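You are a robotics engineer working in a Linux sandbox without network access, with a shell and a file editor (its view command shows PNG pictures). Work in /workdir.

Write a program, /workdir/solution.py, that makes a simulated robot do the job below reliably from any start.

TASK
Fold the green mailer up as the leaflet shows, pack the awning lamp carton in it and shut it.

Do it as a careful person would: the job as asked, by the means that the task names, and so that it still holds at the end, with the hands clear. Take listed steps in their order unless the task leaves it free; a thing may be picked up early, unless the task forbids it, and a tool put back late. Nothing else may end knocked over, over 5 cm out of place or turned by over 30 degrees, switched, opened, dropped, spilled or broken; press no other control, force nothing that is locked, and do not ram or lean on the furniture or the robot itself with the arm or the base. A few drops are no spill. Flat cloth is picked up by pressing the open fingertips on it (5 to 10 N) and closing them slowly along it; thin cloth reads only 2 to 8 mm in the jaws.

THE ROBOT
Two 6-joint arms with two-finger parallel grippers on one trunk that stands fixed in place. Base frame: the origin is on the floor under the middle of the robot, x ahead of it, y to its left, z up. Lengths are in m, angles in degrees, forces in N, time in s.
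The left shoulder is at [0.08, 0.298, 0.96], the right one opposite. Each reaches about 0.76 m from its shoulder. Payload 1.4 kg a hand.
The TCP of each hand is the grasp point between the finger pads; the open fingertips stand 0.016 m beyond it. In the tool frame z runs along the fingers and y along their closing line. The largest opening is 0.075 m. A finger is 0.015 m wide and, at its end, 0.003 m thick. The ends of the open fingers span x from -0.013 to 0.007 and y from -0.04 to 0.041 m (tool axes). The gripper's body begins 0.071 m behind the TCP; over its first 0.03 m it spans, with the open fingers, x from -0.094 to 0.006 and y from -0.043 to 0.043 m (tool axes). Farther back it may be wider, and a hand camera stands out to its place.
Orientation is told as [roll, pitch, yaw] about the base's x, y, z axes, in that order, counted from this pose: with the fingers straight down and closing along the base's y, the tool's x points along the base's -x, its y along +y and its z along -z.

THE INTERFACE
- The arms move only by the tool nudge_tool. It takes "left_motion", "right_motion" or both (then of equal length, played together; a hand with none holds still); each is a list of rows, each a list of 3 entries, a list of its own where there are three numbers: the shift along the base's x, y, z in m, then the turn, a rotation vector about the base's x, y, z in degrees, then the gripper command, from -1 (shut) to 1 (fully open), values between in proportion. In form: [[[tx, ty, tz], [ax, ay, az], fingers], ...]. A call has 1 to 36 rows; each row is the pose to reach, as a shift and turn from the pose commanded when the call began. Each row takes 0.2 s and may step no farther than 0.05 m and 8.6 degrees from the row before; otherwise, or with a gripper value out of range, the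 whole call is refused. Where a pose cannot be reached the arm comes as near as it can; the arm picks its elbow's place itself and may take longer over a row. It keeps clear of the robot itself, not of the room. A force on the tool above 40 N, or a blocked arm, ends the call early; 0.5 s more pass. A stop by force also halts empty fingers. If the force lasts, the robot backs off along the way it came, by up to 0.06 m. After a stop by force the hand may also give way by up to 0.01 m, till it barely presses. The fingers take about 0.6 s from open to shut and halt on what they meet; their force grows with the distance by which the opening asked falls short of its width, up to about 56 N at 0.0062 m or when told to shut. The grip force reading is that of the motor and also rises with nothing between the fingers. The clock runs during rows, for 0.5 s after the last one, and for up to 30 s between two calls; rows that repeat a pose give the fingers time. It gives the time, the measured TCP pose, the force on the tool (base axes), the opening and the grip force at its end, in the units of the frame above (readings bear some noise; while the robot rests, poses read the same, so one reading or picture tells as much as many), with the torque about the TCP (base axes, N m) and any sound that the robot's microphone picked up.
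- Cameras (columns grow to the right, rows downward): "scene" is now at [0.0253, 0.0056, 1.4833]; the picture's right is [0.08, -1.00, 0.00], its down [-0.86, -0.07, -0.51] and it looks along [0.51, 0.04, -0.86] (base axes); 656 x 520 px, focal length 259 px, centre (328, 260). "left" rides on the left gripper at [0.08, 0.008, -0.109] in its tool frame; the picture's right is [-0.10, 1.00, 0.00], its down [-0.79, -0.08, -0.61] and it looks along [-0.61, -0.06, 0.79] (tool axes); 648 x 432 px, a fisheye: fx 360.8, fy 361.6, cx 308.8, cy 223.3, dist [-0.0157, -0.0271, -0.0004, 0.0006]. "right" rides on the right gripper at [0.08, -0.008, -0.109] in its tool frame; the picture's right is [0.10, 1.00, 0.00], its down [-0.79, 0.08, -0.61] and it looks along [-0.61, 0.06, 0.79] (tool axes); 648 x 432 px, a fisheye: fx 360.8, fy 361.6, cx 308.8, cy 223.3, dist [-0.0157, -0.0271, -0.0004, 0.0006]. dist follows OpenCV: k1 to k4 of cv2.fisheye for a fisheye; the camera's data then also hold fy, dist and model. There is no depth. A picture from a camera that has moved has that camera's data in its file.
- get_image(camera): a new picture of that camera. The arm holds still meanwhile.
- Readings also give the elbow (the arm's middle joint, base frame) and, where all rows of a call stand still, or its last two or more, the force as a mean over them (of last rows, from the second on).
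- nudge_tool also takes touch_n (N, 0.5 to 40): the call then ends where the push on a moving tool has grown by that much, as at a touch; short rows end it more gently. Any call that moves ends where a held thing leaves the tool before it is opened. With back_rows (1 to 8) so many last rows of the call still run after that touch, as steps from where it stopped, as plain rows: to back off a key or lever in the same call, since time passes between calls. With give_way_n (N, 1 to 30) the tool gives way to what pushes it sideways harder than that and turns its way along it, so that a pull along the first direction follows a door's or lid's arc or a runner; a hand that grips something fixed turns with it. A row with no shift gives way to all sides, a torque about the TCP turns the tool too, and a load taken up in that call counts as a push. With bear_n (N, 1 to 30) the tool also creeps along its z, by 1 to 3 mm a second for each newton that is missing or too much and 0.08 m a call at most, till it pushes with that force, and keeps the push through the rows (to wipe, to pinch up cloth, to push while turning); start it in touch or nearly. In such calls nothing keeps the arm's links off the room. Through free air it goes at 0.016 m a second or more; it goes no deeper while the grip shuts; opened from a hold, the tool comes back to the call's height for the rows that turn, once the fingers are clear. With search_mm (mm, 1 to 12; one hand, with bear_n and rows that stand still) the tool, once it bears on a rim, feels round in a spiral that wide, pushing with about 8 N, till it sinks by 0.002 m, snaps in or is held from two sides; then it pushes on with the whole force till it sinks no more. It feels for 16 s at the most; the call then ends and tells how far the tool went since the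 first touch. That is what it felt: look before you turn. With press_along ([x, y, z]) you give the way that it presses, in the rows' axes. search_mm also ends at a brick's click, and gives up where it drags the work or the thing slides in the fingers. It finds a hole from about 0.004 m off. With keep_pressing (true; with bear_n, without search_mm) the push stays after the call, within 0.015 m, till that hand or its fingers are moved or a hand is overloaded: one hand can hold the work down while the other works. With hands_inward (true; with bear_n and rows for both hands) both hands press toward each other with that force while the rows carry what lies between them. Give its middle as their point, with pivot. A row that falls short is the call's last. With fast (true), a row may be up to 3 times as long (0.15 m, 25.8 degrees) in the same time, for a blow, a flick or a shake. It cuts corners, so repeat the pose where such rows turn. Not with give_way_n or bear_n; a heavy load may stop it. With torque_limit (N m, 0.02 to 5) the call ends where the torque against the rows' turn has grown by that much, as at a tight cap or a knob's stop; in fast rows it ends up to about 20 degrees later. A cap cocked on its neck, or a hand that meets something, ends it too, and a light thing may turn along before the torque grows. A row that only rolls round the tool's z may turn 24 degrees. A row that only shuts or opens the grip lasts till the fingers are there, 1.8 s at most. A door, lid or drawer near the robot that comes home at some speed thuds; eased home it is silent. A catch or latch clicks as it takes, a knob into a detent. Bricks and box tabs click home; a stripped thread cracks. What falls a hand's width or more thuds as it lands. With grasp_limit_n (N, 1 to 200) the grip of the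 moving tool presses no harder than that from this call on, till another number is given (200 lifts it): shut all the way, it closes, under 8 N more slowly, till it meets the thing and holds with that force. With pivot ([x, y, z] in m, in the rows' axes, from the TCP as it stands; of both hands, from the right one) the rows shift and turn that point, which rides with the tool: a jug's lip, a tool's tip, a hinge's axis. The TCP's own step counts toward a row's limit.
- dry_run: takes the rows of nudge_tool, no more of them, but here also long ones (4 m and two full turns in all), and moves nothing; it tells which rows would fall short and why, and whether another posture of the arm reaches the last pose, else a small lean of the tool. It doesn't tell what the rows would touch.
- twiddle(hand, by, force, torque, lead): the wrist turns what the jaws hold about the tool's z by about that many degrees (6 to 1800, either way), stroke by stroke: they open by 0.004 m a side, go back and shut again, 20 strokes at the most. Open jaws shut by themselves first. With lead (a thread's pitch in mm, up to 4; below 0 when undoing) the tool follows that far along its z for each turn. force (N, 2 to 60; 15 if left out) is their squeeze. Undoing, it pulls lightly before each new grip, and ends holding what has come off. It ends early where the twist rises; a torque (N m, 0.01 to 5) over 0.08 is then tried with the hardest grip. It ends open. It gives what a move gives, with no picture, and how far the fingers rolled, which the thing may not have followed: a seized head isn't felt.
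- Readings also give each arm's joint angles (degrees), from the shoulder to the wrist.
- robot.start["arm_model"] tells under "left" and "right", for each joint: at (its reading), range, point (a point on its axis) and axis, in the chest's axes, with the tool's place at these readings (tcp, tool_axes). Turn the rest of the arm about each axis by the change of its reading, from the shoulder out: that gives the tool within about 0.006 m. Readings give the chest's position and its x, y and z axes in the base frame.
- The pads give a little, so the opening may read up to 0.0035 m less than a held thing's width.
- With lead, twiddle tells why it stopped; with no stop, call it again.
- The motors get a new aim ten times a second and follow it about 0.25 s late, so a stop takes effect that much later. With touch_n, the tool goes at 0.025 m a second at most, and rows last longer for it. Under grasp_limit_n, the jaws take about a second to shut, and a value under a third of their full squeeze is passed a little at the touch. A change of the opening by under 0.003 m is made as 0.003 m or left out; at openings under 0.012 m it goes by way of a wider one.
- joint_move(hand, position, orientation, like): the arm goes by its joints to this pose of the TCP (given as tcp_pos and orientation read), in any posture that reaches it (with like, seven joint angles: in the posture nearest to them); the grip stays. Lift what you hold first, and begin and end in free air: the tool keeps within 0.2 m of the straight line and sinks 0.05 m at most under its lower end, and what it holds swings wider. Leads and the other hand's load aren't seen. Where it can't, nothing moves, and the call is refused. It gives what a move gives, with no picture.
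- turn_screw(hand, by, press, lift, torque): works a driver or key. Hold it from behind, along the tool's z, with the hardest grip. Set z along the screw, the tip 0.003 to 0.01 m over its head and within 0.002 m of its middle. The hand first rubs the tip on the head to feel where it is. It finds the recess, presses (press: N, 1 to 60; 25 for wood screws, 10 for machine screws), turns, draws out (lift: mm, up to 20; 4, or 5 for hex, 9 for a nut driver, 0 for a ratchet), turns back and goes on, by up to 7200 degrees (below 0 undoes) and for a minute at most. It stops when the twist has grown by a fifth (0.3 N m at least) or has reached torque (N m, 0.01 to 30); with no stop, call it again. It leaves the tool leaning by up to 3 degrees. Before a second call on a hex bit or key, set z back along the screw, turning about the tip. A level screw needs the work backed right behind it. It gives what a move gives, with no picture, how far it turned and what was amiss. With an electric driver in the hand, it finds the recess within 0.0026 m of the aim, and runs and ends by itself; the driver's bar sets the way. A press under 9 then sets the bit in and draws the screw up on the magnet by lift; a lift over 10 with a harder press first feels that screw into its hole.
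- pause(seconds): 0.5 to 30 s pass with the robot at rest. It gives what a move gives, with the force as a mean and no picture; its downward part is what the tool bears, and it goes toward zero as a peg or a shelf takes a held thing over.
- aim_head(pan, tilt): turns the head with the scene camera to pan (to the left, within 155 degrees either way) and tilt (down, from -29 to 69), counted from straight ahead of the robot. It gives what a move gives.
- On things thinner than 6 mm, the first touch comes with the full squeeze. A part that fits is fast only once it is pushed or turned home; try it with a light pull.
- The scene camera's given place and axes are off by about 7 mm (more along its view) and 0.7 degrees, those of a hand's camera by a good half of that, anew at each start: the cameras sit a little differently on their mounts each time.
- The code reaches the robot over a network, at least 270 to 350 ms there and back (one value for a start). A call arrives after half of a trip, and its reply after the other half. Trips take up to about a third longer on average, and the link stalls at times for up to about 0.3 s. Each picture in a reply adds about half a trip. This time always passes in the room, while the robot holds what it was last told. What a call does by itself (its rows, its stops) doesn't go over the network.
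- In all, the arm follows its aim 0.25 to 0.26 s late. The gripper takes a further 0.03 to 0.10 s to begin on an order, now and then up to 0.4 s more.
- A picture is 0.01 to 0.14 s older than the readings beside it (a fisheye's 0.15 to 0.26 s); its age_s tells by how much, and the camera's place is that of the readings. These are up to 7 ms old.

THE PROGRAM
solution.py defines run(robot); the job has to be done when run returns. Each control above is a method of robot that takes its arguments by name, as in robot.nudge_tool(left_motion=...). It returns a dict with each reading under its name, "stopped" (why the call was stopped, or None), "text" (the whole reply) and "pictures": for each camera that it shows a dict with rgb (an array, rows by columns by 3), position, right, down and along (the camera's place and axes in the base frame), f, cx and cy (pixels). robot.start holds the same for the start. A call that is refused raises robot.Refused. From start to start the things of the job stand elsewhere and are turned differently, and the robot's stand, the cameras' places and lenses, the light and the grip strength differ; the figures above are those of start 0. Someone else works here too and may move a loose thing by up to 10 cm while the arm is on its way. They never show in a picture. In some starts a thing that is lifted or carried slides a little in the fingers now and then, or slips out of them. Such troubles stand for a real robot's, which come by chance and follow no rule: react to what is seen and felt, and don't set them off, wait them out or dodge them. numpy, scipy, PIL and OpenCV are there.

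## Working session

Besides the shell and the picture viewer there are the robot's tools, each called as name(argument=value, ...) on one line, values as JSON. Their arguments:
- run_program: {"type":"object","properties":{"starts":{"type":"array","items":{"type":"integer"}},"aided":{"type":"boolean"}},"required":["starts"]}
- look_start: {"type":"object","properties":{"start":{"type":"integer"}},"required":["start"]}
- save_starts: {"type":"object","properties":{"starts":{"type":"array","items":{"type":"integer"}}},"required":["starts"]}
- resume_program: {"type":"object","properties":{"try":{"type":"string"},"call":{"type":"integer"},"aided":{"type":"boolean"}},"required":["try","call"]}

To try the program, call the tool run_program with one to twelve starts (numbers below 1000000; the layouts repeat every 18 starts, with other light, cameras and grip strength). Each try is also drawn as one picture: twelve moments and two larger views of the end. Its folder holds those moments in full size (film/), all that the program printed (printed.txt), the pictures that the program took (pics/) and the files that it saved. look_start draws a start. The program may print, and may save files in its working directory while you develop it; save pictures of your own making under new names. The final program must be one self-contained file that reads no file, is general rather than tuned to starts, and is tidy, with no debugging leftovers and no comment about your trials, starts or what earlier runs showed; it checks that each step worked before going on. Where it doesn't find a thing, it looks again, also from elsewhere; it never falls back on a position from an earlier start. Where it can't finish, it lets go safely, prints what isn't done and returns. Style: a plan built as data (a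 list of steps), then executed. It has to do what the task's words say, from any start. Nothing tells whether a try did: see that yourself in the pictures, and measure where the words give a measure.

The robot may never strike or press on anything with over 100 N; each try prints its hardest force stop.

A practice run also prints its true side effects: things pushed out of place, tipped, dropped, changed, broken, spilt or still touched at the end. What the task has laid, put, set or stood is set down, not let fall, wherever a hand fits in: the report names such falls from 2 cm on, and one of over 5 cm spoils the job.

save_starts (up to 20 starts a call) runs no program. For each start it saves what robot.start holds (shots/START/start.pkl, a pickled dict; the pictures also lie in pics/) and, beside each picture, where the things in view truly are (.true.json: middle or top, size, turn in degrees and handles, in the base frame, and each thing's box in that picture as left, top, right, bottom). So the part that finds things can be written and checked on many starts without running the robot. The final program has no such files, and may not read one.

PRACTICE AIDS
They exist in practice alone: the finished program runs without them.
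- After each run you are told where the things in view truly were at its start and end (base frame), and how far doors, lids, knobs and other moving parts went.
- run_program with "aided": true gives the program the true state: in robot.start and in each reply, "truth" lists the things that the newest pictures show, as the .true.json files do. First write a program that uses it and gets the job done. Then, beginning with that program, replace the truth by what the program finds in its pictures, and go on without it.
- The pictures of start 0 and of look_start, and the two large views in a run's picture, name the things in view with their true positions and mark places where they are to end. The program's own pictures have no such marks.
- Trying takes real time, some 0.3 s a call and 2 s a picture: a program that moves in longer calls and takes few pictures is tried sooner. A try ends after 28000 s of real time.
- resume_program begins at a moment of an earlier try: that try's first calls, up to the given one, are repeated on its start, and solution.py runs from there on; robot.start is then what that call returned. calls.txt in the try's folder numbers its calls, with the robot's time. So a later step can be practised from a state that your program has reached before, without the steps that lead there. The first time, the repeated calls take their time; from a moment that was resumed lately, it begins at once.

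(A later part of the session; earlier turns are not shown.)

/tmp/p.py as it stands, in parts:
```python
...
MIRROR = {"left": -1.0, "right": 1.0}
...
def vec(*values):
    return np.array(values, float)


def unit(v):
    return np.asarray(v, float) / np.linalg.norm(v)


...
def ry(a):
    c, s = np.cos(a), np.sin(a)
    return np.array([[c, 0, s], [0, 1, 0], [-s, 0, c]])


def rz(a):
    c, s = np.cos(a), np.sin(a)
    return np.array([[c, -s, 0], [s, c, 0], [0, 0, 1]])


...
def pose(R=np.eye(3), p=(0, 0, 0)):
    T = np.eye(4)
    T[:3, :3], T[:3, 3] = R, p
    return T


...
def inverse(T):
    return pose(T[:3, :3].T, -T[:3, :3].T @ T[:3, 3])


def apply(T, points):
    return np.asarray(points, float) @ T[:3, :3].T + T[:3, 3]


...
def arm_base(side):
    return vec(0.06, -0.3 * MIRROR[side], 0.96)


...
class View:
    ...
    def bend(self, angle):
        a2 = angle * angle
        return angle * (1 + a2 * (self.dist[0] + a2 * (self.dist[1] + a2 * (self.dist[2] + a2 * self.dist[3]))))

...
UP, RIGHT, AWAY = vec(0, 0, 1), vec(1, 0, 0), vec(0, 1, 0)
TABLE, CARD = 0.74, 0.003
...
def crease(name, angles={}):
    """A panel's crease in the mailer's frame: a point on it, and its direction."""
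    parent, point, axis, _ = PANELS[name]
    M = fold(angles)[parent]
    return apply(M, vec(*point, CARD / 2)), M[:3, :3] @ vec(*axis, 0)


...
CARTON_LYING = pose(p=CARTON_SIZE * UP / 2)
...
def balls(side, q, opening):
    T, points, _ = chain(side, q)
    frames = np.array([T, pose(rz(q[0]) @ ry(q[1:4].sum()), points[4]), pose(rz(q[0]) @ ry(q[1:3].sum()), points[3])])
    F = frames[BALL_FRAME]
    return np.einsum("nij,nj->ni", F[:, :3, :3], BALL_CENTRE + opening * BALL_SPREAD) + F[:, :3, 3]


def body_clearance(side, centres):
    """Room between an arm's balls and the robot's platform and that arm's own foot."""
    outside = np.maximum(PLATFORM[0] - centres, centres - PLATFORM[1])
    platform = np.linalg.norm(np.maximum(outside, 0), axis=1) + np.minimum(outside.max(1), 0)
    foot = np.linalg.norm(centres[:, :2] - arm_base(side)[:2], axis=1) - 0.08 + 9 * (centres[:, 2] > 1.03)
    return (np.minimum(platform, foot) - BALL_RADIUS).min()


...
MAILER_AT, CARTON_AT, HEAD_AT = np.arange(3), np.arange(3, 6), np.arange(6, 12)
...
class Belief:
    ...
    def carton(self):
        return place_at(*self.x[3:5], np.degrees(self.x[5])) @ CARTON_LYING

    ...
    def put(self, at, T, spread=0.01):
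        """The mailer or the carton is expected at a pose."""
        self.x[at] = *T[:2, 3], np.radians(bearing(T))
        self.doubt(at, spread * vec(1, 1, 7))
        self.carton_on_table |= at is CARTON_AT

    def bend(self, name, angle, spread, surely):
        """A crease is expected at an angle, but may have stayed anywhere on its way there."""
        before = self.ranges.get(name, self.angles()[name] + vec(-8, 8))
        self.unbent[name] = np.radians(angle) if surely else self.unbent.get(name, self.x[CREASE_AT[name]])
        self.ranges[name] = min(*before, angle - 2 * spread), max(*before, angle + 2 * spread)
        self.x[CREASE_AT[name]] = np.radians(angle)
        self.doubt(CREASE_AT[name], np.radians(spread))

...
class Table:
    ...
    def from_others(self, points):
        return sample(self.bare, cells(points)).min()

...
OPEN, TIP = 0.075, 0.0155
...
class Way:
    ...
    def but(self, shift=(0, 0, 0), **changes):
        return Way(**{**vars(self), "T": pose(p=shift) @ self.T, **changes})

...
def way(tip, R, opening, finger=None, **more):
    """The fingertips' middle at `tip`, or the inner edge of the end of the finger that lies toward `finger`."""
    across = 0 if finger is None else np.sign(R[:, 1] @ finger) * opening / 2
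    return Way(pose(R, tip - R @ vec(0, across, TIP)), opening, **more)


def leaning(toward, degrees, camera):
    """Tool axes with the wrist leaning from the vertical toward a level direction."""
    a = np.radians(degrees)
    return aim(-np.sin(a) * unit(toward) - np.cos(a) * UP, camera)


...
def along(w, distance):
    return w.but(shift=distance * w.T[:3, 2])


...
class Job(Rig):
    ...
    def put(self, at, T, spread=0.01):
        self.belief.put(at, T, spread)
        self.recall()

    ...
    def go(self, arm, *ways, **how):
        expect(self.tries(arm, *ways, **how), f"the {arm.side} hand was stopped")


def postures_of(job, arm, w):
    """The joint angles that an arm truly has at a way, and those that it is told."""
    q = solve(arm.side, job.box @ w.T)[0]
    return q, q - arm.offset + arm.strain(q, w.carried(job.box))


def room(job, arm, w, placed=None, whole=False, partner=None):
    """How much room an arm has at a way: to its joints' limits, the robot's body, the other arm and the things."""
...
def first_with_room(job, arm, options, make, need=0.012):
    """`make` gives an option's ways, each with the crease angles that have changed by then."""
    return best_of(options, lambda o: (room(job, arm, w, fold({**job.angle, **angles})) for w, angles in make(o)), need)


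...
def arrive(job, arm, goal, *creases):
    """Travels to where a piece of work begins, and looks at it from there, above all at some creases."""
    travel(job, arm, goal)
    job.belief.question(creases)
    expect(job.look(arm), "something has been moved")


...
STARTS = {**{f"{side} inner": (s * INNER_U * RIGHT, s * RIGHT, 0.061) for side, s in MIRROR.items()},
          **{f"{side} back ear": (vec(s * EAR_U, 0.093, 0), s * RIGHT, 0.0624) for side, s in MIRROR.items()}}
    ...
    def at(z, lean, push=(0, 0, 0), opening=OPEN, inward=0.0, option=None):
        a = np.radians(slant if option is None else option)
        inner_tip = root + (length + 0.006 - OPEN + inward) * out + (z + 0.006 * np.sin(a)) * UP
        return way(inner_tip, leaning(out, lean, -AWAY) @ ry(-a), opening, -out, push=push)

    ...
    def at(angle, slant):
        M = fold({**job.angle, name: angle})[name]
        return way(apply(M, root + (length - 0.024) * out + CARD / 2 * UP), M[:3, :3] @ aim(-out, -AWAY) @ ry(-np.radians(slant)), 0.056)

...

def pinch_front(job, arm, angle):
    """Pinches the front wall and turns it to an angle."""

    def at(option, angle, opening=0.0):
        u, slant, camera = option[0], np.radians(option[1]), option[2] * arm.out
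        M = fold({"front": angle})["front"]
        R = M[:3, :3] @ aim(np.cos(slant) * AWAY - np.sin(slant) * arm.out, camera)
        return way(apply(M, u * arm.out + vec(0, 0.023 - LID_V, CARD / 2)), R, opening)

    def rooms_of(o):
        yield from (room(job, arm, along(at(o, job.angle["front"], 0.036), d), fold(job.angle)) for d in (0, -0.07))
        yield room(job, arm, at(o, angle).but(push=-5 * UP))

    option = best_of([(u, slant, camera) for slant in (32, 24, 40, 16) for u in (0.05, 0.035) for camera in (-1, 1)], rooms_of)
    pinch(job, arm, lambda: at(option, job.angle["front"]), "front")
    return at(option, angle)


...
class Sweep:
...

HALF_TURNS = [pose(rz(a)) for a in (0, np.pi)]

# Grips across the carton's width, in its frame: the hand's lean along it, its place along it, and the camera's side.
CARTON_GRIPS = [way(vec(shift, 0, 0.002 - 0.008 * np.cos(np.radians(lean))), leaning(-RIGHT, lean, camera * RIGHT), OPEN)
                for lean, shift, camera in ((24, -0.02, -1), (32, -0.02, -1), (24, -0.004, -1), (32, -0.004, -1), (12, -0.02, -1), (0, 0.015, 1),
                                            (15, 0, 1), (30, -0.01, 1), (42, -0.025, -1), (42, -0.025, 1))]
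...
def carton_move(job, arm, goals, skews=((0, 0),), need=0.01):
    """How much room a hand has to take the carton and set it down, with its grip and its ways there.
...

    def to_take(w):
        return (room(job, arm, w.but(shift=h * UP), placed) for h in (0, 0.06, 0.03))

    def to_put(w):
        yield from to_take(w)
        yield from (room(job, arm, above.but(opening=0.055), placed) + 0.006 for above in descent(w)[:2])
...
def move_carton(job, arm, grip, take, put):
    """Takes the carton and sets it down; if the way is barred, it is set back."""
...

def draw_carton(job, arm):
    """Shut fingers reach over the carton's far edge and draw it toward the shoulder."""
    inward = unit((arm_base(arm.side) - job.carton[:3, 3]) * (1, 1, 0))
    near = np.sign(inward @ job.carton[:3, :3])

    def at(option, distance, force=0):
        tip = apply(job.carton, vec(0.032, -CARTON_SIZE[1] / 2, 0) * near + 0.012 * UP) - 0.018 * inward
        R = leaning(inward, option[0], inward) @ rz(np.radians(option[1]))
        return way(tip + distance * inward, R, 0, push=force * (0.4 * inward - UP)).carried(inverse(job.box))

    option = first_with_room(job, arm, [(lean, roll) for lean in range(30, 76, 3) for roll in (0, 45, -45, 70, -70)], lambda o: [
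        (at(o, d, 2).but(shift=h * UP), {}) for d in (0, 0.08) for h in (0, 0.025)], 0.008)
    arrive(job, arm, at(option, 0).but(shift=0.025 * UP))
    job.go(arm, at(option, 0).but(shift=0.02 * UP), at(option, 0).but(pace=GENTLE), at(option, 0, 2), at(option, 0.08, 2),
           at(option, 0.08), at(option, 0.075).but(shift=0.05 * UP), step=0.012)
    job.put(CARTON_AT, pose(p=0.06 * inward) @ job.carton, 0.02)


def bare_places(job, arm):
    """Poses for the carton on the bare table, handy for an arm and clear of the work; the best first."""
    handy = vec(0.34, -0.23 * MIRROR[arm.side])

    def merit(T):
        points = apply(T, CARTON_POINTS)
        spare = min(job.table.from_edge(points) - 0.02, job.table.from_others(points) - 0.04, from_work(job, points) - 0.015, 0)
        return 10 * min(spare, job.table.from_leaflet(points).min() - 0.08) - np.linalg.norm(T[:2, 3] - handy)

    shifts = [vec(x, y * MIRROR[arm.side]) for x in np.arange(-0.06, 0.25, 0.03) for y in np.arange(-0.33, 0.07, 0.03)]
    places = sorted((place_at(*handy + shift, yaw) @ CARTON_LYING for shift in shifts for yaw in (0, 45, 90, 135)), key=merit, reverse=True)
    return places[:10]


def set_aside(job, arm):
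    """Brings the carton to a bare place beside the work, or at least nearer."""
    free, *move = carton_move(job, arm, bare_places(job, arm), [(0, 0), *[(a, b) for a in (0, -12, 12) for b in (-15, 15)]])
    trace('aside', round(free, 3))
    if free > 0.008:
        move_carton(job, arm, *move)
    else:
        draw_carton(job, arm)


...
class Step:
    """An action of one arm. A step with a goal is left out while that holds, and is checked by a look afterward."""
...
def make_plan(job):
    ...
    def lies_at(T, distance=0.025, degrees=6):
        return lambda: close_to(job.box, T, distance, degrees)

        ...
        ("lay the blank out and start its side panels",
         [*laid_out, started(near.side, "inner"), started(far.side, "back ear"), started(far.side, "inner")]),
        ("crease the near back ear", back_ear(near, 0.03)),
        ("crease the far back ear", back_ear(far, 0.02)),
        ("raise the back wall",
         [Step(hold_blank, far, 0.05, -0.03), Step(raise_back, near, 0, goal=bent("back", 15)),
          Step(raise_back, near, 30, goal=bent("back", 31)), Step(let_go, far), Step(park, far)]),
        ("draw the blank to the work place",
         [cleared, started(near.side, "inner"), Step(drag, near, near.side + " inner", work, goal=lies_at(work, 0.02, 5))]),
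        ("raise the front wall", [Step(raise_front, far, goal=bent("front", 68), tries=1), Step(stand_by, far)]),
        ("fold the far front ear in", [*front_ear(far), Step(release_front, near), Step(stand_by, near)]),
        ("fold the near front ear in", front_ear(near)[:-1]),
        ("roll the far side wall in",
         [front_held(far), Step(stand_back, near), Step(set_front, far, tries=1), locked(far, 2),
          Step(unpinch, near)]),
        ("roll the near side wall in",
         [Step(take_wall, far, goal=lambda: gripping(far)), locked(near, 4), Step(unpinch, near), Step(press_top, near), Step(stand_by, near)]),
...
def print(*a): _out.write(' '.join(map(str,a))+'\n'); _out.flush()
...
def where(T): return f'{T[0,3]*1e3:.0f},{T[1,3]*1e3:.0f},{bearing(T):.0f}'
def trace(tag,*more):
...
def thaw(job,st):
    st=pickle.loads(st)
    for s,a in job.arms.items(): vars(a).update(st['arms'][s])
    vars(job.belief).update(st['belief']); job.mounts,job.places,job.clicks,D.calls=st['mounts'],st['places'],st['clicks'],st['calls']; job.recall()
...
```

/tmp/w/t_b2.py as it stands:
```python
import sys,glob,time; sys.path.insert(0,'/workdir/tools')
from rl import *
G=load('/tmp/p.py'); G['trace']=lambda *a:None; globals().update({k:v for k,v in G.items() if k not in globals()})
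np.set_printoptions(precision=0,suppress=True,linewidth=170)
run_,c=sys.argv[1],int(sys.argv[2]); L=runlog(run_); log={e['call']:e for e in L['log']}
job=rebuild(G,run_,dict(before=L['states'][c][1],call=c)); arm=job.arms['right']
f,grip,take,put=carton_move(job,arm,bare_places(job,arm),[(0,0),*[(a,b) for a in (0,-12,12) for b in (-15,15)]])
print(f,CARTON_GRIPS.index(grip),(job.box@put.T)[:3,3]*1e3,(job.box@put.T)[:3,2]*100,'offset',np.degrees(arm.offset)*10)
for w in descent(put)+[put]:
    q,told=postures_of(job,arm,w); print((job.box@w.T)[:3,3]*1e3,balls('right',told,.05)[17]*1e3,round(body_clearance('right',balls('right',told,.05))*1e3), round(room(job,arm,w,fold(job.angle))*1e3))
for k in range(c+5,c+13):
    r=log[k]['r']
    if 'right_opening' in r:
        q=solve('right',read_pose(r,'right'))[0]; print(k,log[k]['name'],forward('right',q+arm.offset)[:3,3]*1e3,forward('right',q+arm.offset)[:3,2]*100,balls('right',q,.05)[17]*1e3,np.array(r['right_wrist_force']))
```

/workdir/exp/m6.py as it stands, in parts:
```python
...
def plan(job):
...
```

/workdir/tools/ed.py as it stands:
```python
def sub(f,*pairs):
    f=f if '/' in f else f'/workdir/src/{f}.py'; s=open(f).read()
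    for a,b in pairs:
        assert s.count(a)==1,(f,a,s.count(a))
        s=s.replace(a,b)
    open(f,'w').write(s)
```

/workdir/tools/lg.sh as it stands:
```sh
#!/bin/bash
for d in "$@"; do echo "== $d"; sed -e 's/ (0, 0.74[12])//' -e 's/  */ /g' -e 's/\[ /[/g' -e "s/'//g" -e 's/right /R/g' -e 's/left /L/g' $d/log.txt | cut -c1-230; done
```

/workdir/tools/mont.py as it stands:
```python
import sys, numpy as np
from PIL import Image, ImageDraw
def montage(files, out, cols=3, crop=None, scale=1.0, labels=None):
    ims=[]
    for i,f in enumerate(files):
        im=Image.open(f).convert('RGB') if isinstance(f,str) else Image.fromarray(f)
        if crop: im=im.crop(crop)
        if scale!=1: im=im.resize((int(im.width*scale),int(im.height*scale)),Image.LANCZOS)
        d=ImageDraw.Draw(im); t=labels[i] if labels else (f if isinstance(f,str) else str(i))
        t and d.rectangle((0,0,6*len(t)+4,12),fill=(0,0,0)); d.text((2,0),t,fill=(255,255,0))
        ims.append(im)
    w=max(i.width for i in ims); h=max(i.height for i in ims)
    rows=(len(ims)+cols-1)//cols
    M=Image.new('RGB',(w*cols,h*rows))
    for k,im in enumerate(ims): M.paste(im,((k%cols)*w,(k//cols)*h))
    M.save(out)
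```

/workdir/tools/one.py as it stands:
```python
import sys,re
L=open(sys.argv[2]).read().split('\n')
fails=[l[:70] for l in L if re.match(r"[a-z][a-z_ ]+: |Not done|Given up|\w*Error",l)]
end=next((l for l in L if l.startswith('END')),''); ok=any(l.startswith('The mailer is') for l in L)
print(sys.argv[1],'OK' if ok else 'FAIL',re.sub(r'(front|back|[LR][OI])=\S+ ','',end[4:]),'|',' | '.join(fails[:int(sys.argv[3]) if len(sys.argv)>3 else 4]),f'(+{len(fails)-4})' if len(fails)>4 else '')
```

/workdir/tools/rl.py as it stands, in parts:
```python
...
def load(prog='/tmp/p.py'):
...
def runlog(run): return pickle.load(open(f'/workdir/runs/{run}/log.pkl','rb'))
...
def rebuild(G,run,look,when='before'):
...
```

```bash
cd /workdir; cat tools/rl.py | head -40; cat exp/dev.py | cut -c1-240 | head -90
```

```text
"""replay of real looks. usage: rl.py RUN call [call...]  -> out/m.png (red: estimate, cyan: true angles at the estimated pose)"""
import sys,os,pickle,numpy as np,cv2,functools
sys.path.insert(0,'/workdir/tools')
from mont import montage
def load(prog='/tmp/p.py'):
    os.makedirs('/tmp/rl',exist_ok=True); os.chdir('/tmp/rl'); G={}; exec(compile(open(prog).read(),prog,'exec'),G); G['print']=print; return G
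@functools.lru_cache(2)
def runlog(run): return pickle.load(open(f'/workdir/runs/{run}/log.pkl','rb'))
class Fake:
    def __init__(s,run,entries): s.e=list(entries); s.run=run
    def get_image(s,camera): return dict(pictures={camera:picture(s.run,s.e.pop(0)['call'],camera)})
def picture(run,call,camera):
    import json,glob; F=sorted((f for f in glob.glob(f'/workdir/runs/{run}/pics/*.png') if '/000_' not in f),key=lambda f:int(f.split('/')[-1].split('_')[0])); f=F[[e['call'] for e in runlog(run)['log'] if e['name']=='get_image'].index(call)][:-4]; assert f.endswith(camera); return {**json.load(open(f+'.json')),'rgb':cv2.imread(f+'.png')[:,:,::-1]}
def rebuild(G,run,look,when='before'):
    L=runlog(run); job=G['Job'].__new__(G['Job']); job.arms={s:G['Arm'].__new__(G['Arm']) for s in G['SIDES']}; job.belief=G['Belief'](); job.angle={}; job.attempt=0
    job.table=G['Table'].__new__(G['Table']); vars(job.table).update(L['table']); G['thaw'](job,look[when]); G['D'].job=job
    job.robot=Fake(run,(e for e in L['log'] if e['call']>look['call'] and e['name']=='get_image')); return job
def replay(G,run,look,pre=None):
    job=rebuild(G,run,look); views=[]; v=job.view
    job.view=lambda *a: (views.append(v(*a)),views[-1])[1]
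    if pre: pre(job)
    G['_look'](job,*[job.arms[s] for s in look['sides']]); return job,views
def overlay(G,job,view,sets,scale=2,crop=True):
    job.belief.set_camera(view); im=cv2.resize(np.ascontiguousarray(view.rgb),None,fx=scale,fy=scale,interpolation=cv2.INTER_CUBIC); P=[]
    for angles,col in sets:
        for n,M in G['carried'](job.box,G['fold'](angles)).items():
            p=view.project(G['apply'](M,G['MAILER'].rings[n])); P.append(p)
            if col: cv2.polylines(im,[np.round(((p+0.5)*scale-0.5)*8).astype(np.int32)],True,col,1,cv2.LINE_AA,3)
    P=np.vstack(P)*scale; a=np.maximum(P.min(0)-25,0).astype(int); b=(P.max(0)+25).astype(int)
    return im[a[1]:b[1],a[0]:b[0]] if crop else im
def fit(im,w,h):
    s=min(w/im.shape[1],h/im.shape[0]); im=cv2.resize(im,None,fx=s,fy=s,interpolation=cv2.INTER_AREA); out=np.zeros((h,w,3),np.uint8); out[:im.shape[0],:im.shape[1]]=im[:h,:w]; return out
if __name__=='__main__':
    G=load(); ims=[]; labels=[]; run=None; plain=os.environ.get('PLAIN')
    for a in sys.argv[1:]:
        if '_' in a: run=a; continue
        look=min(runlog(run)['looks'],key=lambda l:abs(l['call']-int(a))); job,views=replay(G,run,look)
        print(run,look['call'],' '.join(f"{G['ABBR'][n]}:{job.angle[n]:.0f}/{v:.0f}" for n,v in look['angles'].items() if abs(job.angle[n]-v)>4))
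        for v in views: ims.append(fit(overlay(G,job,v,[({**job.angle,**look['angles']},None if plain else (0,255,255)),(job.angle,None if plain else (255,0,0))],4 if v.side is None else 2),660,440)); labels.append(f"{run} {look['call']} {v.side}")
    montage(ims,'/workdir/out/m.png',cols=2,labels=labels)


# ---- development wrapper
import sys,pickle,time,zlib,base64,traceback
np.set_printoptions(precision=4, suppress=True, linewidth=170)
_out=open('log.txt','w'); _print=print
def print(*a): _out.write(' '.join(map(str,a))+'\n'); _out.flush()
SIM=globals().get('SIM')
SHORT={'front wall':'front','back wall':'back','lid':'lid','tuck flap':'flap'}
for _s in SIDES:
    SHORT.update({_s+' front ear':_s+' front ear',_s+' back ear':_s+' back ear',_s+' outer wall':_s+' outer',_s+' wall top':_s+' top',_s+' inner wall':_s+' inner',_s+' lid wing':_s+' wing'})
ABBR={n:''.join(w[0] for w in n.split()).upper() if ' ' in n else n for n in PANELS}
class D:
    job=None; calls=0; box=None; carton=None; angles={}; tilt=(0,0); shown={}; log=[]; states={}; looks=[]; t=0; planned=None; plan=None; when={}; t0=time.time(); counts=[]; ctilt=0; stage=None
def observe(r):
    D.t=r.get('time_s',D.t)
    for t in r.get('truth') or []:
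        n=t['name'][13:]
        if t['name']=='green mailer': D.box=pose(rz(np.radians(t['yaw'])),[t['centre'][0],t['centre'][1],0.74]); D.tilt=(t['tilt'],round(t['centre'][2]*1e3-741.5))
        elif n in SHORT: D.angles[SHORT[n]]=t['now']; D.when[SHORT[n]]=D.calls
        elif 'carton' in t['name']: D.carton=pose(rz(np.radians(t['yaw'])),t['centre']); D.ctilt=t['tilt']
class Spy:
    def __init__(self,robot): self._r=robot; self.Refused=robot.Refused; self.start=robot.start; observe(robot.start)
    def __getattr__(self,name):
        def call(**kw):
            if D.t>globals().get('LIMIT',1500): raise KeyError('too long')
            r=getattr(self._r,name)(**kw); D.calls+=1; observe(r)
            extra=[l for l in r['text'].split('\n') if l.strip() and not l.startswith(('left_','right_','chest','head','time_s','stops so far','left joints','right joints'))]
            if extra and not r.get('pictures'): print('   TEXT',D.calls,' '.join(extra).replace('out of reach, approached as far as the arm can','SHORT').replace('; the commanded pose is now the measured one','')[:230])
            if not SIM: D.log.append(dict(call=D.calls,name=name,kw=kw,r={k:v for k,v in r.items() if k!='pictures'},want={s:(a.want,a.offset,a.push) for s,a in D.job.arms.items()}))
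            return r
        return call
def mm(v): return str((np.asarray(v)*1e3).round().astype(int).tolist()).replace(' ','')
def where(T): return f'{T[0,3]*1e3:.0f},{T[1,3]*1e3:.0f},{bearing(T):.0f}'
def trace(tag,*more):
    job=D.job; B=job.box if D.box is None else D.box; angles=D.angles or job.angle
    def tip(a): return apply(inverse(B)@(SIM.body(a.side+'T') if SIM else a.measured()),vec(0,0,TIP))
    text=' '.join(map(str,(tag,*more)))
    if tag=='option' and any(f.name=='carton_move' for f in traceback.extract_stack()): return
    if tag in('option','travel spare','plan','aside','packing'): return print('     ',text)
    print(('' if tag=='==' else '  ')+f"{text} [{D.calls}] {D.t:.0f}s @{where(B)}"+(f' tilt{D.tilt}' if D.tilt[0] or abs(D.tilt[1])>1 else ''),
          '' if tag=='==' else ' '.join(f"{s[0]}{mm(tip(a))}w{a.opening*1e3:.0f}" for s,a in job.arms.items() if tip(a)[2]<0.12 or a.opening<0.07),
          ' '.join(f'{ABBR[k]}={v:.0f}' for k,v in angles.items() if abs(v-D.shown.get(k,0))>2.5))
    if SIM and SIM.P.get('contacts'): print('      ',' '.join(f'{a}|{b}:{f:.1f}' for (a,b),f in sorted(SIM.contacts().items(),key=lambda x:-x[1])[:12] if f>0.4 and 'carton' not in a).replace('left','L').replace('right','R'))
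    D.shown={k:v if abs(v-D.shown.get(k,0))>2.5 else D.shown.get(k,0) for k,v in angles.items()}
    if SIM and SIM.P.get('film'): SIM.film.append((text[:28],SIM.shot(**SIM.P.get('view',{}))))
    if not SIM and tag in globals().get('PICS',()): [job.robot.get_image(camera=c) for c in ('scene','left','right')]
def freeze(job):
    return pickle.dumps(dict(arms={s:vars(a) for s,a in job.arms.items()},belief=vars(job.belief),mounts=job.mounts,places=job.places,clicks=job.clicks,calls=D.calls))
def thaw(job,st):
    st=pickle.loads(st)
    for s,a in job.arms.items(): vars(a).update(st['arms'][s])
    vars(job.belief).update(st['belief']); job.mounts,job.places,job.clicks,D.calls=st['mounts'],st['places'],st['clicks'],st['calls']; job.recall()
_init,_look,_absorb,_do_step,_make_plan,_survey,_run,_find=Job.__init__,Job.look,Belief.absorb,do_step,make_plan,survey,run,Job.find_again
def init(self,robot): D.job=self; _init(self,robot)
def absorb(self,view): n=_absorb(self,view); D.counts.append(n); return n
def look(self,*arms):
    D.counts=[]; before=freeze(self); c0=D.calls
    if SIM and SIM.P.get('blind'):
        self.pause(0.2); b=self.belief; b.ranges={}; b.unbent={}; b.x[:3]=*D.box[:2,3],np.radians(bearing(D.box)); b.x[3:6]=*D.carton[:2,3],np.radians(bearing(D.carton))
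        for n,k in CREASE_AT.items():
            if n not in b.fixed: b.x[k]=np.radians(D.angles[n])
        for a in arms: b.x[JOINTS_AT[a.side][0]]=solve(a.side,pose(p=SIM.rng.normal(0,SIM.P.get('err',0),3))@SIM.body(a.side+'T'))[0]-a.joints
        self.recall(); return True
    ok=_look(self,*arms); text=''
    D.looks.append(dict(call=c0,before=before,after=freeze(self),sides=[a.side for a in arms],box=D.box,carton=D.carton,angles=dict(D.angles),when=dict(D.when)))
    if D.box is not None:
        E=inverse(D.box)@self.box; text=f'box{mm(E[:2,3])}{bearing(E):+.0f} '
        if self.belief.carton_on_table and D.carton is not None: E=inverse(inverse(D.box)@D.carton)@inverse(self.box)@self.carton; text+=f'carton{mm(E[:2,3])}{(bearing(E)+90)%180-90:+.0f} '
        if SIM: text+=' '.join(a.side[0]+mm(apply(inverse(self.box)@a.measured(),TIP*UP)-apply(inverse(D.box)@SIM.body(a.side+'T'),TIP*UP)) for a in arms)+' '
        text+=' '.join(f'{ABBR[n]}:{self.angle[n]:.0f}/{v:.0f}' for n,v in D.angles.items() if abs(self.angle[n]-v)>4 and D.when[n]>c0)
    else: text=f'@{where(self.box)}'
    print('    look',c0,''.join(a.side[0] for a in arms),str(D.counts).replace(' ',''),text,'' if ok else 'MOVED'); return ok
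Job.__init__,Job.look,Belief.absorb=init,look,absorb
def survey(job):
    if 'STATE' not in globals(): return _survey(job)
    S=pickle.loads(zlib.decompress(base64.b85decode(STATE))); job.table=Table.__new__(Table); vars(job.table).update(S['table']); thaw(job,S['planned']); D.resume=S
def make_plan(job):
    D.planned=freeze(job); D.plan=_make_plan(job); D.index={id(s):(i,k) for i,(_,st) in enumerate(D.plan) for k,s in enumerate(st)}; D.full=list(D.plan); D.skip=None
    if 'STATE' in globals():
        i,k=globals().get('AT') or D.resume['at']; thaw(job,D.resume['state']); D.skip=[id(s) for s in D.plan[i][1][:k]]; del D.plan[:i]
    if SIM and 'upto' in SIM.P: D.plan[:]=[s for s in D.plan if D.full.index(s)<SIM.P['upto']]
    return D.plan
def do_step(job,step):
    if D.skip and id(step)==D.skip[0]: return D.skip.pop(0)
    i=D.full.index(D.plan[0]); k=[id(s) for s in D.full[i][1]].index(id(step)); first=all(at!=(i,k) for at,_ in D.states.values()); D.states.setdefault(D.calls,((i,k),freeze(job)))
    if k==0 and first and i!=D.stage: print('STAGE',i,D.plan[0][0])
    if SIM and k==0 and i!=D.stage and SIM.P.get('frm')!=i: pickle.dump(dict(world=SIM.snapshot(),table=vars(job.table),planned=D.planned,state=freeze(job),at=(i,0)),open(f'/tmp/snap/{SIM.number}_{i}.pkl','wb'))
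    D.stage=i
    return _do_step(job,step)
```

```bash
cd /workdir; sed -i "s/^job=rebuild(G,run_,dict(before=L\['states'\]\[c\]\[1\],call=c))/job=rebuild(G,run_,[l for l in L['looks'] if l['call']<c][-1],'after')/" /tmp/w/t_b2.py; python3 /tmp/w/t_b2.py 048_start202 416
```

```text
0.010638250511535875 0 [ 314. -230.  765.] [ 41.  -0. -91.] offset [ 13. -11.  17. -13.   6.   2.]
[ 285. -221.  855.] [ 160. -222.  933.] 26 26
[ 308. -228.  840.] [ 183. -230.  917.] 37 37
[ 314. -230.  777.] [ 190. -232.  852.] 11 11
[ 314. -230.  765.] [ 190. -232.  840.] 11 11
421 nudge_tool [ 593. -225.  765.] [ 26. -31. -91.] [ 514. -135.  838.] [-3. -2.  2.]
422 nudge_tool [ 589. -226.  799.] [ 23. -32. -92.] [ 511. -136.  874.] [-0. -1. -3.]
423 nudge_tool [ 279. -220.  852.] [ 39.   1. -92.] [ 156. -223.  933.] [ 5.  1. -1.]
426 nudge_tool [ 291. -224.  772.] [ 31.   4. -95.] [ 175. -231.  860.] [ 4.  0. 23.]
427 nudge_tool [ 288. -223.  768.] [ 28.   4. -96.] [ 175. -231.  860.] [ 2. -0.  3.]
```

```bash
cd /workdir; cp /tmp/p.py /tmp/p_old.py; python3 - <<'E'
import sys; sys.path.insert(0,'/workdir/tools')
from ed import sub
sub('src/carton.py',
("""    def to_take(w):
        return (room(job, arm, w.but(shift=h * UP), placed) for h in (0, 0.06, 0.03))
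""","""    def to_take(w):
        yield from (room(job, arm, w.but(shift=h * UP), placed) for h in (0, 0.06, 0.03))
        yield from (body_clearance(arm.side, balls(arm.side, q, w.opening)) - 0.014 for q in postures_of(job, arm, w))
        yield job.table.from_others(apply(job.box @ w.T, OPEN_TIPS)) - 0.011
"""),
("""HALF_TURNS = [pose(rz(a)) for a in (0, np.pi)]
""","""HALF_TURNS = [pose(rz(a)) for a in (0, np.pi)]
OPEN_TIPS = np.array([(x, y, TIP) for x in (-0.013, 0.007) for y in (-0.038, 0.038)])
"""),
('''def draw_carton(job, arm):
    """Shut fingers reach over the carton's far edge and draw it toward the shoulder."""
    inward = unit((arm_base(arm.side) - job.carton[:3, 3]) * (1, 1, 0))
    near = np.sign(inward @ job.carton[:3, :3])
''','''def clear_draw(job, arm):
    """The direction and the length of the draw that brings the carton nearest to the shoulder without shoving anything."""
    inward, points = unit((arm_base(arm.side) - job.carton[:3, 3]) * (1, 1, 0)), apply(job.carton, CARTON_OUTLINE)

    def length(direction):
        return next((d - 0.005 for d in np.arange(0.005, 0.071, 0.005) if job.table.from_others(points + d * direction) < 0.011), 0.07)

    direction = max((rz(np.radians(a)) @ inward for a in (0, 15, -15, 30, -30, 45, -45)), key=lambda d: (length(d) + 1e-4) * d @ inward)
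    return direction, length(direction)


def draw_carton(job, arm, inward, length):
    """Shut fingers reach over the carton's far edge and draw it along."""
    near, end = np.sign(inward @ job.carton[:3, :3]), length + 0.01
'''),
("for d in (0, 0.08) for h in (0, 0.025)], 0.008)","for d in (0, end) for h in (0, 0.025)], 0.008)"),
("""at(option, 0.08, 2),
           at(option, 0.08), at(option, 0.075).but(shift=0.05 * UP), step=0.012)
    job.put(CARTON_AT, pose(p=0.06 * inward) @ job.carton, 0.02)""","""at(option, end, 2),
           at(option, end), at(option, end - 0.005).but(shift=0.05 * UP), step=0.012)
    job.put(CARTON_AT, pose(p=(end - 0.02) * inward) @ job.carton, 0.02)"""),
("""    trace('aside', round(free, 3))
    if free > 0.008:
        move_carton(job, arm, *move)
    else:
        draw_carton(job, arm)
""","""    direction, length = clear_draw(job, arm)
    trace('aside', round(free, 3), direction.round(2), round(length, 3))
    if free > (0.008 if length > 0.02 else -0.006):
        move_carton(job, arm, *move)
    else:
        draw_carton(job, arm, direction, max(length, 0.025))
"""))
E
grep -n "CARTON_POINTS" src/*.py | cut -c1-150; sed -n 120,136p src/model.py; grep -n "def sample" -A6 src/sight.py
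```

```text
src/carton.py:51:    arm.load, job.belief.carton_on_table = apply(inverse(grip.T), CARTON_POINTS), False
src/carton.py:115:        points = apply(T, CARTON_POINTS)
src/carton.py:136:    return np.all(np.abs(apply(inverse(job.box) @ job.carton, CARTON_POINTS))[:, :2] < (HALF_U, HALF_V))
src/model.py:130:CARTON_POINTS = np.array([(x, y, z) for x in (-1, -0.5, 0, 0.5, 1) for y in (-1, 1) for z in (-1, 1)]) * CARTON_SIZE / 2
src/plan.py:114:    cleared = Step(set_aside, packer, goal=lambda: from_work(job, apply(job.carton, CARTON_POINTS)) > 0, tries=4)
    outside = np.abs(apply(inverse(T), points)) - np.asarray(size) / 2
    return np.linalg.norm(np.maximum(outside, 0), axis=1) + np.minimum(outside.max(1), 0)


def carried(T, placed):
    return {name: T @ M for name, M in placed.items()}


CARTON_SIZE = vec(0.13, 0.052, 0.032)
CARTON_LYING = pose(p=CARTON_SIZE * UP / 2)
CARTON_POINTS = np.array([(x, y, z) for x in (-1, -0.5, 0, 0.5, 1) for y in (-1, 1) for z in (-1, 1)]) * CARTON_SIZE / 2
CARTON_FACES = {(k, s): pose(np.roll(np.eye(3), -k - 1, 1), s * np.eye(3)[k] * CARTON_SIZE / 2) for k in range(3) for s in (-1, 1)}
LEAFLET_FACES = {"board": pose(rx(np.radians(60))) @ pose(p=(0, 0.15, 0))}
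MAILER = Shape({name: panel[3] for name, panel in PANELS.items()}, CARD)
CARTON = Shape({(k, s): rectangle(*np.roll(CARTON_SIZE, -k - 1)[:2]) for k, s in CARTON_FACES})
LEAFLET = Shape({"board": rectangle(0.42, 0.3)})
CREASES, FLAT = MAILER.names[1:], fold({})
```

```bash
cd /workdir; python3 - <<'E'
import sys; sys.path.insert(0,'/workdir/tools')
from ed import sub
sub('src/carton.py',("CARTON_OUTLINE","CARTON_POINTS"))
sub('src/model.py',("for x in (-1, -0.5, 0, 0.5, 1) for y in (-1, 1) for z in (-1, 1)]","for x in np.linspace(-1, 1, 9) for y in (-1, 0, 1) for z in (-1, 1)]"))
sub('src/hands.py',('''def pinch_front(job, arm, angle):''','''def flatten(job, arm, name):
    """Presses a panel down on both sides of its crease if it has been bent too far; else it would roll over at the wrong crease."""
    root, out, _ = STARTS[name]
    if job.angle[name] > 16:
        options = [way(root + CARD * UP, leaning(out, 0, -AWAY) @ ry(-np.radians(slant)), 0.06) for slant in range(0, 41, 4)]
        w = first_with_room(job, arm, options, lambda w: [(w.but(shift=0.06 * UP), {}), (w.but(push=-6 * UP), {name: 0})])
        arrive(job, arm, w.but(shift=0.06 * UP))
        job.go(arm, w.but(shift=0.025 * UP), w.but(pace=0.006), *[w.but(push=-f * UP) for f in (2, 4, 6, 6)])
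        trace('flattened')
        job.bend({name: 12}, 3, surely=True)
        job.go(arm, w, w.but(shift=0.06 * UP), step=0.02)


def pinch_front(job, arm, angle):'''))
sub('src/plan.py',('''Step(drag, near, near.side + " inner", work, goal=lies_at(work, 0.02, 5))]),''','''Step(drag, near, near.side + " inner", work, goal=lies_at(work, 0.02, 5)),
          Step(flatten, near, near.side + " inner")]),'''))
E
tools/bx.sh /tmp/p.py; cat > /tmp/w/t_pack2.py <<'E'
import sys,glob,time,re; sys.path.insert(0,'/workdir/tools')
from rl import *
res={}
prog=sys.argv[1]
G=load(prog); G['trace']=lambda *a:None
for d in sorted(glob.glob('/workdir/runs/04[68]_start*'),key=lambda d:int(d[-3:])%18):
    run_=d.split('/')[-1]; L=runlog(run_); txt=open(d+'/log.txt').read()
    for m in list(re.finditer(r'== (pack|set_aside) (\w) \[(\d+)\].*\n(.*)\n(.*)',txt))[:4]:
        c=int(m[3]); job=rebuild(G,run_,[l for l in L['looks'] if l['call']<c][-1],'after'); arm=job.arms['left' if m[2]=='l' else 'right']; t=time.time(); s=''
        if c in L['states']: G['thaw'](job,L['states'][c][1])
        B=lambda w:(job.box@w.T)[:2,3].__mul__(1e3).round().astype(int).tolist()
        if m[1]=='pack':
            places=[G['pose'](G['rz'](-G['MIRROR'][arm.side]*np.radians(tu)),(0,v,0.003))@G['CARTON_LYING'] for tu,v in ((0,-0.004),(0,-0.012),(9,-0.009),(17,-0.005))]
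            f=G['carton_move'](job,arm,[job.box@T for T in places],need=0.008); s+=f"P {f[0]*1e3:.0f} g{G['CARTON_GRIPS'].index(f[1])} "
        if 'aside' in m[4]+m[5]:
            f=G['carton_move'](job,arm,G['bare_places'](job,arm),[(0,0),*[(a,b) for a in (0,-12,12) for b in (-15,15)]]); s+=f"A {f[0]*1e3:.0f} g{G['CARTON_GRIPS'].index(f[1])} {B(f[3])}"
            if 'clear_draw' in G: dd,l=G['clear_draw'](job,arm); s+=f" d{np.degrees(np.arctan2(-dd[1],-dd[0])):.0f},{l*1e3:.0f}"
        print(run_[-3:],f'L{int(run_[-3:])%18}',c,s.replace(', ',','),flush=True)
E
(python3 /tmp/w/t_pack2.py /tmp/p_old.py > /tmp/a.txt &  python3 /tmp/w/t_pack2.py /tmp/p.py > /tmp/b.txt; wait); paste -d'|' <(awk '{printf "%-45s\n",$0}' /tmp/a.txt) <(cut -d' ' -f4- /tmp/b.txt)
```

```text
180 L0 389 P 5 g0                            |P 5 g0 
181 L1 389 P -3 g8 A 29 g0 [291,-511]        |P -3 g8 A 32 g0 [280,-504] d-37,70
181 L1 402 P -4 g8                           |P -9 g6 
199 L1 393 P -3 g8 A 28 g0 [291,-511]        |P -3 g8 A 32 g0 [280,-504] d-36,70
199 L1 406 P -3 g8                           |P -9 g6 
199 L1 413 P -4 g8 A 22 g0 [291,-511]        |P -9 g6 A 26 g0 [280,-504] d-43,70
199 L1 427 P -4 g8                           |P -9 g6 
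200 L2 10 A 13 g1 [320,-210]                 |A 13 g1 [320,-210] d28,70
200 L2 19 A 11 g1 [320,-210]                 |A 11 g1 [320,-210] d28,70
200 L2 405 P 7 g2                            |P 7 g2 
183 L3 10 A 15 g1 [320,-210]                 |A 15 g1 [320,-210] d26,70
183 L3 399 P 7 g2                            |P 7 g2 
202 L4 403 P -242 g6 A -118 g8 [315,-205]    |P -242 g6 A -118 g8 [315,-205] d6,70
202 L4 410 P -139 g6 A 1 g8 [315,-205]       |P -139 g6 A 1 g8 [315,-205] d-39,25
202 L4 416 P -4 g8 A 11 g0 [314,-230]        |P -4 g8 A 11 g2 [333,-223] d5,0
202 L4 429 P 5 g2                            |P -4 g4 
203 L5 10 A 32 g0 [321,-279]                 |A 32 g0 [321,-279] d9,65
203 L5 400 P 5 g0                            |P 5 g0 
203 L5 406 P 5 g2                            |P -10 g4 
185 L5 10 A 32 g0 [321,-241]                 |A 32 g0 [321,-241] d-6,70
185 L5 437 P 7 g2                            |P 7 g2 
186 L6 10 A 22 g0 [321,-271]                 |A 22 g0 [321,-271] d25,70
186 L6 401 P 7 g2                            |P 7 g2 
204 L6 10 A 18 g0 [321,-241]                 |A 18 g0 [321,-241] d26,70
204 L6 393 P 8 g4                            |P 8 g4 
187 L7 386 P -161 g9 A -57 g9 [340,-295]     |P -161 g9 A -57 g9 [340,-295] d14,70
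187 L7 393 P -95 g8 A 13 g8 [315,-285]       |P -95 g8 A 13 g8 [315,-285] d14,70
187 L7 406 P 7 g2 A 11 g0 [314,-230]         |P 7 g2 A 21 g0 [344,-230] d9,70
187 L7 419 P 7 g2                            |P 3 g4 
189 L9 387 P 2 g3                            |P 2 g3 
207 L9 386 P 3 g3                            |P 3 g3 
190 L10 10 A 25 g0 [344,-230]                |A 19 g0 [344,-230] d6,70
190 L10 404 P 7 g2                           |P 7 g2 
208 L10 10 A 26 g0 [344,-230]                |A 20 g0 [344,-230] d6,70
208 L10 406 P 7 g2                           |P 7 g2 
209 L11 10 A 26 g0 [344,-290]                |A 15 g0 [344,-290] d8,70
209 L11 407 P 5 g0                           |P 5 g0 
192 L12 10 A 13 g0 [344,-230]                |A 12 g0 [344,-230] d20,70
192 L12 403 P 5 g0                           |P 5 g0 
211 L13 382 P -54 g8 A 10 g8 [335,-260]      |P -54 g8 A 12 g8 [365,-230] d14,70
211 L13 395 P 5 g0                           |P 5 g0 
212 L14 385 P 4 g0                           |P 4 g0 
195 L15 395 P -189 g7 A -61 g9 [335,-235]    |P -189 g7 A -61 g9 [335,-235] d13,70
195 L15 402 P -92 g8 A 11 g0 [314,-230]      |P -92 g8 A 11 g0 [321,-211] d-2,70
195 L15 412 P 1 g1 A 13 g0 [314,-230]        |P 1 g1 A 13 g0 [321,-211] d-1,70
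195 L15 425 P 5 g0                           |P -1 g4 
214 L16 386 P 5 g0                           |P 5 g0 
197 L17 10 A 8 g8 [365,-230]                 |A 8 g8 [365,-230] d10,70
197 L17 17 A 22 g0 [344,-230]                |A 9 g3 [358,-230] d25,0
197 L17 403 P 7 g2                           |P 7 g2 
```

```bash
cd /workdir; python3 - <<'E'
import sys; sys.path.insert(0,'/workdir/tools')
from ed import sub
sub('src/carton.py',("handy = vec(0.34, -0.23 * MIRROR[arm.side])","handy = vec(0.365, -0.23 * MIRROR[arm.side])"),
("for x in np.arange(-0.06, 0.25, 0.03)","for x in np.arange(-0.03, 0.22, 0.03)"),
("job.table.from_others(points + d * direction) < 0.011)","job.table.from_others(points + d * direction) < 0.02)"))
E
tools/bx.sh /tmp/p.py; cat > /tmp/w/t_pack3.py <<'E'
import sys,glob,time,re; sys.path.insert(0,'/workdir/tools')
from rl import *
G=load(sys.argv[1]); G['trace']=lambda *a:None; globals().update({k:v for k,v in G.items() if k not in globals()})
def state(run_,L,c):
    job=rebuild(G,run_,[l for l in L['looks'] if l['call']<c][-1],'after')
    if c in L['states']: thaw(job,L['states'][c][1])
    return job
def packing(job,arm):
    places=[pose(rz(-MIRROR[arm.side]*np.radians(tu)),(0,v,0.003))@CARTON_LYING for tu,v in ((0,-0.004),(0,-0.012),(9,-0.009),(17,-0.005))]
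    f=carton_move(job,arm,[job.box@T for T in places],need=0.008); return f"P {f[0]*1e3:.0f} g{CARTON_GRIPS.index(f[1])}"
for d in sorted(glob.glob('/workdir/runs/04[68]_start*'),key=lambda d:int(d[-3:])%18)[int(sys.argv[2])::2]:
    run_=d.split('/')[-1]; L=runlog(run_); txt=open(d+'/log.txt').read()
    packs=[int(x) for x in re.findall(r'== pack \w \[(\d+)\]',txt)]
    for m in list(re.finditer(r'== (pack|set_aside) (\w) \[(\d+)\].*\n(.*)\n(.*)',txt))[:3]:
        if 'aside' not in m[4]+m[5]: continue
        c=int(m[3]); job=state(run_,L,c); arm=job.arms['left' if m[2]=='l' else 'right']
        f=carton_move(job,arm,bare_places(job,arm),[(0,0),*[(a,b) for a in (0,-12,12) for b in (-15,15)]]); C=job.box@f[3].T@inverse(f[1].T)
        dd,l=clear_draw(job,arm); s=f"A {f[0]*1e3:.0f} g{CARTON_GRIPS.index(f[1])} {where(C)} d{np.degrees(np.arctan2(-dd[1],-dd[0])):.0f},{l*1e3:.0f}"
        if packs and f[0]>-0.006:
            job=state(run_,L,packs[0]); arm=job.arms[arm.side]
            for dx in (0,-0.015): job.put(CARTON_AT,pose(p=(dx,0,0))@C); s+=' -> '+packing(job,arm)
        print(run_[-3:],f'L{int(run_[-3:])%18}',c,s,flush=True)
E
(python3 /tmp/w/t_pack3.py /tmp/p.py 0 > /tmp/a.txt &  python3 /tmp/w/t_pack3.py /tmp/p.py 1 > /tmp/b.txt; wait); cat /tmp/a.txt /tmp/b.txt | sort -t L -k2 -n
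```

```text
181 L1 389 A 32 g0 335,-560,-0 d-37,70 -> P -3 g8 -> P -1 g7
199 L1 393 A 32 g0 335,-560,0 d-36,70 -> P -3 g8 -> P -1 g7
199 L1 413 A 25 g0 335,-560,-0 d-43,70 -> P -3 g8 -> P -1 g7
200 L2 10 A 13 g1 395,-230,0 d28,70 -> P 7 g2 -> P 7 g2
200 L2 19 A 11 g1 395,-230,-0 d28,70 -> P 7 g2 -> P 7 g2
183 L3 10 A 15 g1 395,-230,-0 d26,70 -> P 7 g2 -> P 7 g2
202 L4 403 A -118 g8 395,-230,0 d6,70
202 L4 410 A 1 g8 395,-230,-0 d6,5 -> P 6 g2 -> P 6 g2
202 L4 416 A 11 g2 365,-230,0 d5,0 -> P 6 g2 -> P 6 g2
185 L5 10 A 14 g0 365,-230,-0 d-6,70 -> P 7 g2 -> P 7 g2
203 L5 10 A 14 g0 365,-230,-0 d-6,70 -> P 5 g0 -> P 4 g2
186 L6 10 A 16 g0 335,-260,-45 d25,70 -> P 7 g2 -> P 7 g2
204 L6 10 A 18 g0 335,-260,-45 d26,70 -> P 8 g4 -> P 8 g4
187 L7 386 A -57 g9 365,-260,-45 d14,70
187 L7 393 A 18 g8 365,-260,45 d14,70 -> P 7 g2 -> P 7 g2
187 L7 406 A 16 g0 365,-230,0 d9,70 -> P 7 g2 -> P 7 g2
190 L10 10 A 14 g0 365,-230,-0 d6,70 -> P 7 g2 -> P 7 g2
208 L10 10 A 15 g0 365,-230,-0 d6,70 -> P 7 g2 -> P 7 g2
209 L11 10 A 10 g0 365,-290,0 d-7,70 -> P 5 g0 -> P 5 g2
192 L12 10 A 13 g0 395,-230,0 d5,70 -> P 5 g0 -> P 5 g0
211 L13 382 A 12 g8 395,-230,-0 d14,70 -> P 5 g0 -> P 5 g0
195 L15 395 A -61 g9 365,-260,-45 d13,70
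195 L15 402 A 11 g0 365,-260,90 d-2,65 -> P 5 g0 -> P 5 g0
195 L15 412 A 13 g0 365,-260,90 d-1,65 -> P 5 g0 -> P 5 g0
197 L17 10 A 8 g8 395,-230,0 d-5,70 -> P 7 g2 -> P 7 g2
197 L17 17 A 9 g3 365,-230,-0 d25,0 -> P 7 g2 -> P 7 g2
```

```bash
cd /workdir; ls runs/048_start206; sed -n 20,24p runs/048_start206/calls.txt | cut -c1-400; ls /tmp/snap | wc -l; cat tools/sum.sh; cat src/head.py
```

```text
calls.txt
film
film.png
log.pkl
log.txt
pics
printed.txt
solution.py
20 41.5 s nudge_tool
21 44.6 s nudge_tool
22 46.8 s nudge_tool
23 47.2 s get_image
24 47.8 s get_image
239
#!/bin/bash
# usage: sum.sh prog "opts" starts... : one line per start
p=$1; o=$2; shift; shift; export OMP_NUM_THREADS=1 OPENBLAS_NUM_THREADS=1; echo "$@" | tr ' ' '\n' | xargs -P2 -I{} sh -c "python3 /workdir/sim/run.py $p {} $o > /tmp/o{}.txt 2>&1"
for s in "$@"; do python3 /workdir/tools/one.py $s /tmp/o$s.txt; done
"""Folds the mailer up, packs the carton in it and shuts it."""
```

```bash
cd /workdir; sed 's/if job.angle\[name\] > 16:/if job.angle[name] > 6:/' /tmp/p.py > /tmp/p_f.py; tools/sum.sh /tmp/p_f.py "frm=4 upto=5 recover=0" 8 1 4 17 >/dev/null; for s in 8 1 4 17; do grep -A7 "== flatten" /tmp/o$s.txt | cut -c1-170; done
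```

```text
== flatten l left inner [177] 315s @415,219,-84  LO=3 LT=5 LI=24
    look 178 l [519,120] box[-1,-2]-0 carton[2,4]+0 l[1,0,-1] LT:0/5 LI:29/24 
  flattened [181] 323s @415,219,-84 l[-179,0,4]w60 LT=-5 LI=6
The mailer is folded, packed and shut.
END front=1 back=33 lid=-3 flap=1 LO=1 LI=14 LW=-1 RO=0 RI=19 RW=-1 carton [409,215,16] 131 329s

sim 329 real 14 {'k': 0.96, 'mu_f': 0.62, 'mu_c': 0.45, 'sett': 0.6}
== flatten r right inner [179] 316s @430,-161,-90  RO=3 RT=5 RI=23
    look 180 r [391,218] box[0,-4]+0 carton[2,-2]+0 r[-1,0,-1] RT:0/5 RI:29/23 
  flattened [183] 323s @430,-161,-90 r[180,-5,4]w60 RT=-5 RI=7
The mailer is folded, packed and shut.
END front=1 back=36 lid=-3 flap=1 LO=0 LI=15 LW=-0 RO=1 RI=13 RW=-2 carton [437,56,16] -113 329s

sim 329 real 11 {'k': 1.06, 'mu_f': 0.61, 'mu_c': 0.43, 'sett': 0.6}
== flatten l left inner [211] 371s @411,173,-91  LO=3 LT=5 LI=34
    look 212 l [516,111] box[-4,-5]+0 carton[-1,0]+0 l[1,1,-2] LT:0/5 LI:39/34 RI:18/22 
  flattened [215] 378s @411,173,-91 l[-182,0,4]w60 LT=-7 LI=9
The mailer is folded, packed and shut.
END front=1 back=38 lid=-4 flap=1 LO=0 LI=22 LW=0 RO=1 RI=22 RW=-1 carton [412,3,16] -90 384s

sim 384 real 11 {'k': 1.22, 'mu_f': 0.5, 'mu_c': 0.46, 'sett': 0.59}
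```

```bash
cd /workdir; python3 - <<'E'
import sys; sys.path.insert(0,'/workdir/tools')
from ed import sub
sub('src/hands.py',("options = [way(root + CARD * UP, leaning(out, 0, -AWAY) @ ry(-np.radians(slant)), 0.06) for slant in range(0, 41, 4)]",
"options = [way(root + 0.01 * out + CARD * UP, leaning(out, -1, -AWAY) @ ry(-np.radians(slant)), 0.055) for slant in range(0, 41, 4)]"),
("(w.but(push=-6 * UP), {name: 0})","(w.but(push=-10 * UP), {name: 0})"),("for f in (2, 4, 6, 6)]","for f in (2, 4, 7, 10, 10)]"))
E
tools/bx.sh /tmp/p.py; tools/sum.sh /tmp/p.py "frm=4 upto=5 recover=0" 8 1 4 17 3 12 >/dev/null; for s in 8 1 4 17 3 12; do grep -A4 "== flatten" /tmp/o$s.txt | cut -c1-170| grep -v look; done; tools/sum.sh /tmp/p.py "frm=12 upto=13 recover=0" 4 1 7 15
```

```text
== flatten l left inner [177] 315s @415,219,-84  LO=3 LT=5 LI=24
  flattened [181] 324s @415,219,-84 l[-189,0,4]w55 LT=-3 LI=5
The mailer is folded, packed and shut.
END front=1 back=33 lid=-3 flap=1 LO=1 LI=14 LW=-1 RO=0 RI=19 RW=-1 carton [409,215,16] 131 329s
== flatten r right inner [179] 316s @430,-161,-90  RO=3 RT=5 RI=23
  flattened [183] 324s @430,-161,-90 r[190,-5,5]w55 RO=0 RT=-4 RI=6
The mailer is folded, packed and shut.
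END front=1 back=36 lid=-3 flap=1 LO=0 LI=15 LW=-0 RO=1 RI=13 RW=-2 carton [437,56,16] -113 330s
== flatten l left inner [211] 371s @411,173,-91  LO=3 LT=5 LI=34
  flattened [215] 379s @411,173,-91 l[-191,0,5]w55 LO=0 LT=-7 LI=10
The mailer is folded, packed and shut.
END front=1 back=38 lid=-4 flap=1 LO=0 LI=22 LW=0 RO=1 RI=22 RW=-1 carton [412,3,16] -90 385s
== flatten l left inner [174] 308s @409,176,-90  LT=5 LI=24
  flattened [178] 316s @409,176,-90 l[-190,1,4]w55 LT=-2 LI=4
The mailer is folded, packed and shut.
END front=0 back=38 lid=-5 flap=0 LO=0 LI=14 LW=-0 RO=0 RI=15 RW=0 carton [412,-64,16] 45 322s
== flatten l left inner [178] 319s @415,168,-90  LO=3 LT=5 LI=24
  flattened [182] 328s @415,168,-90 l[-190,0,4]w55 LT=-3 LI=5
The mailer is folded, packed and shut.
END front=1 back=36 lid=-5 flap=1 LO=0 LI=14 LW=-0 RO=0 RI=19 RW=0 carton [397,-83,16] -90 333s
4 FAIL  | FileNotFoundError: [Errno 2] No such file or directory: '/tmp/snap/4_1 
1 OK lid=-11 flap=59 LW=104 RW=100 carton [-6,4,19] -18 831s |  
7 OK lid=-6 flap=58 LW=100 RW=100 carton [3,-12,19] 171 849s |  
15 OK lid=-7 flap=56 LW=99 RW=99 carton [3,-11,19] -9 798s |  
```

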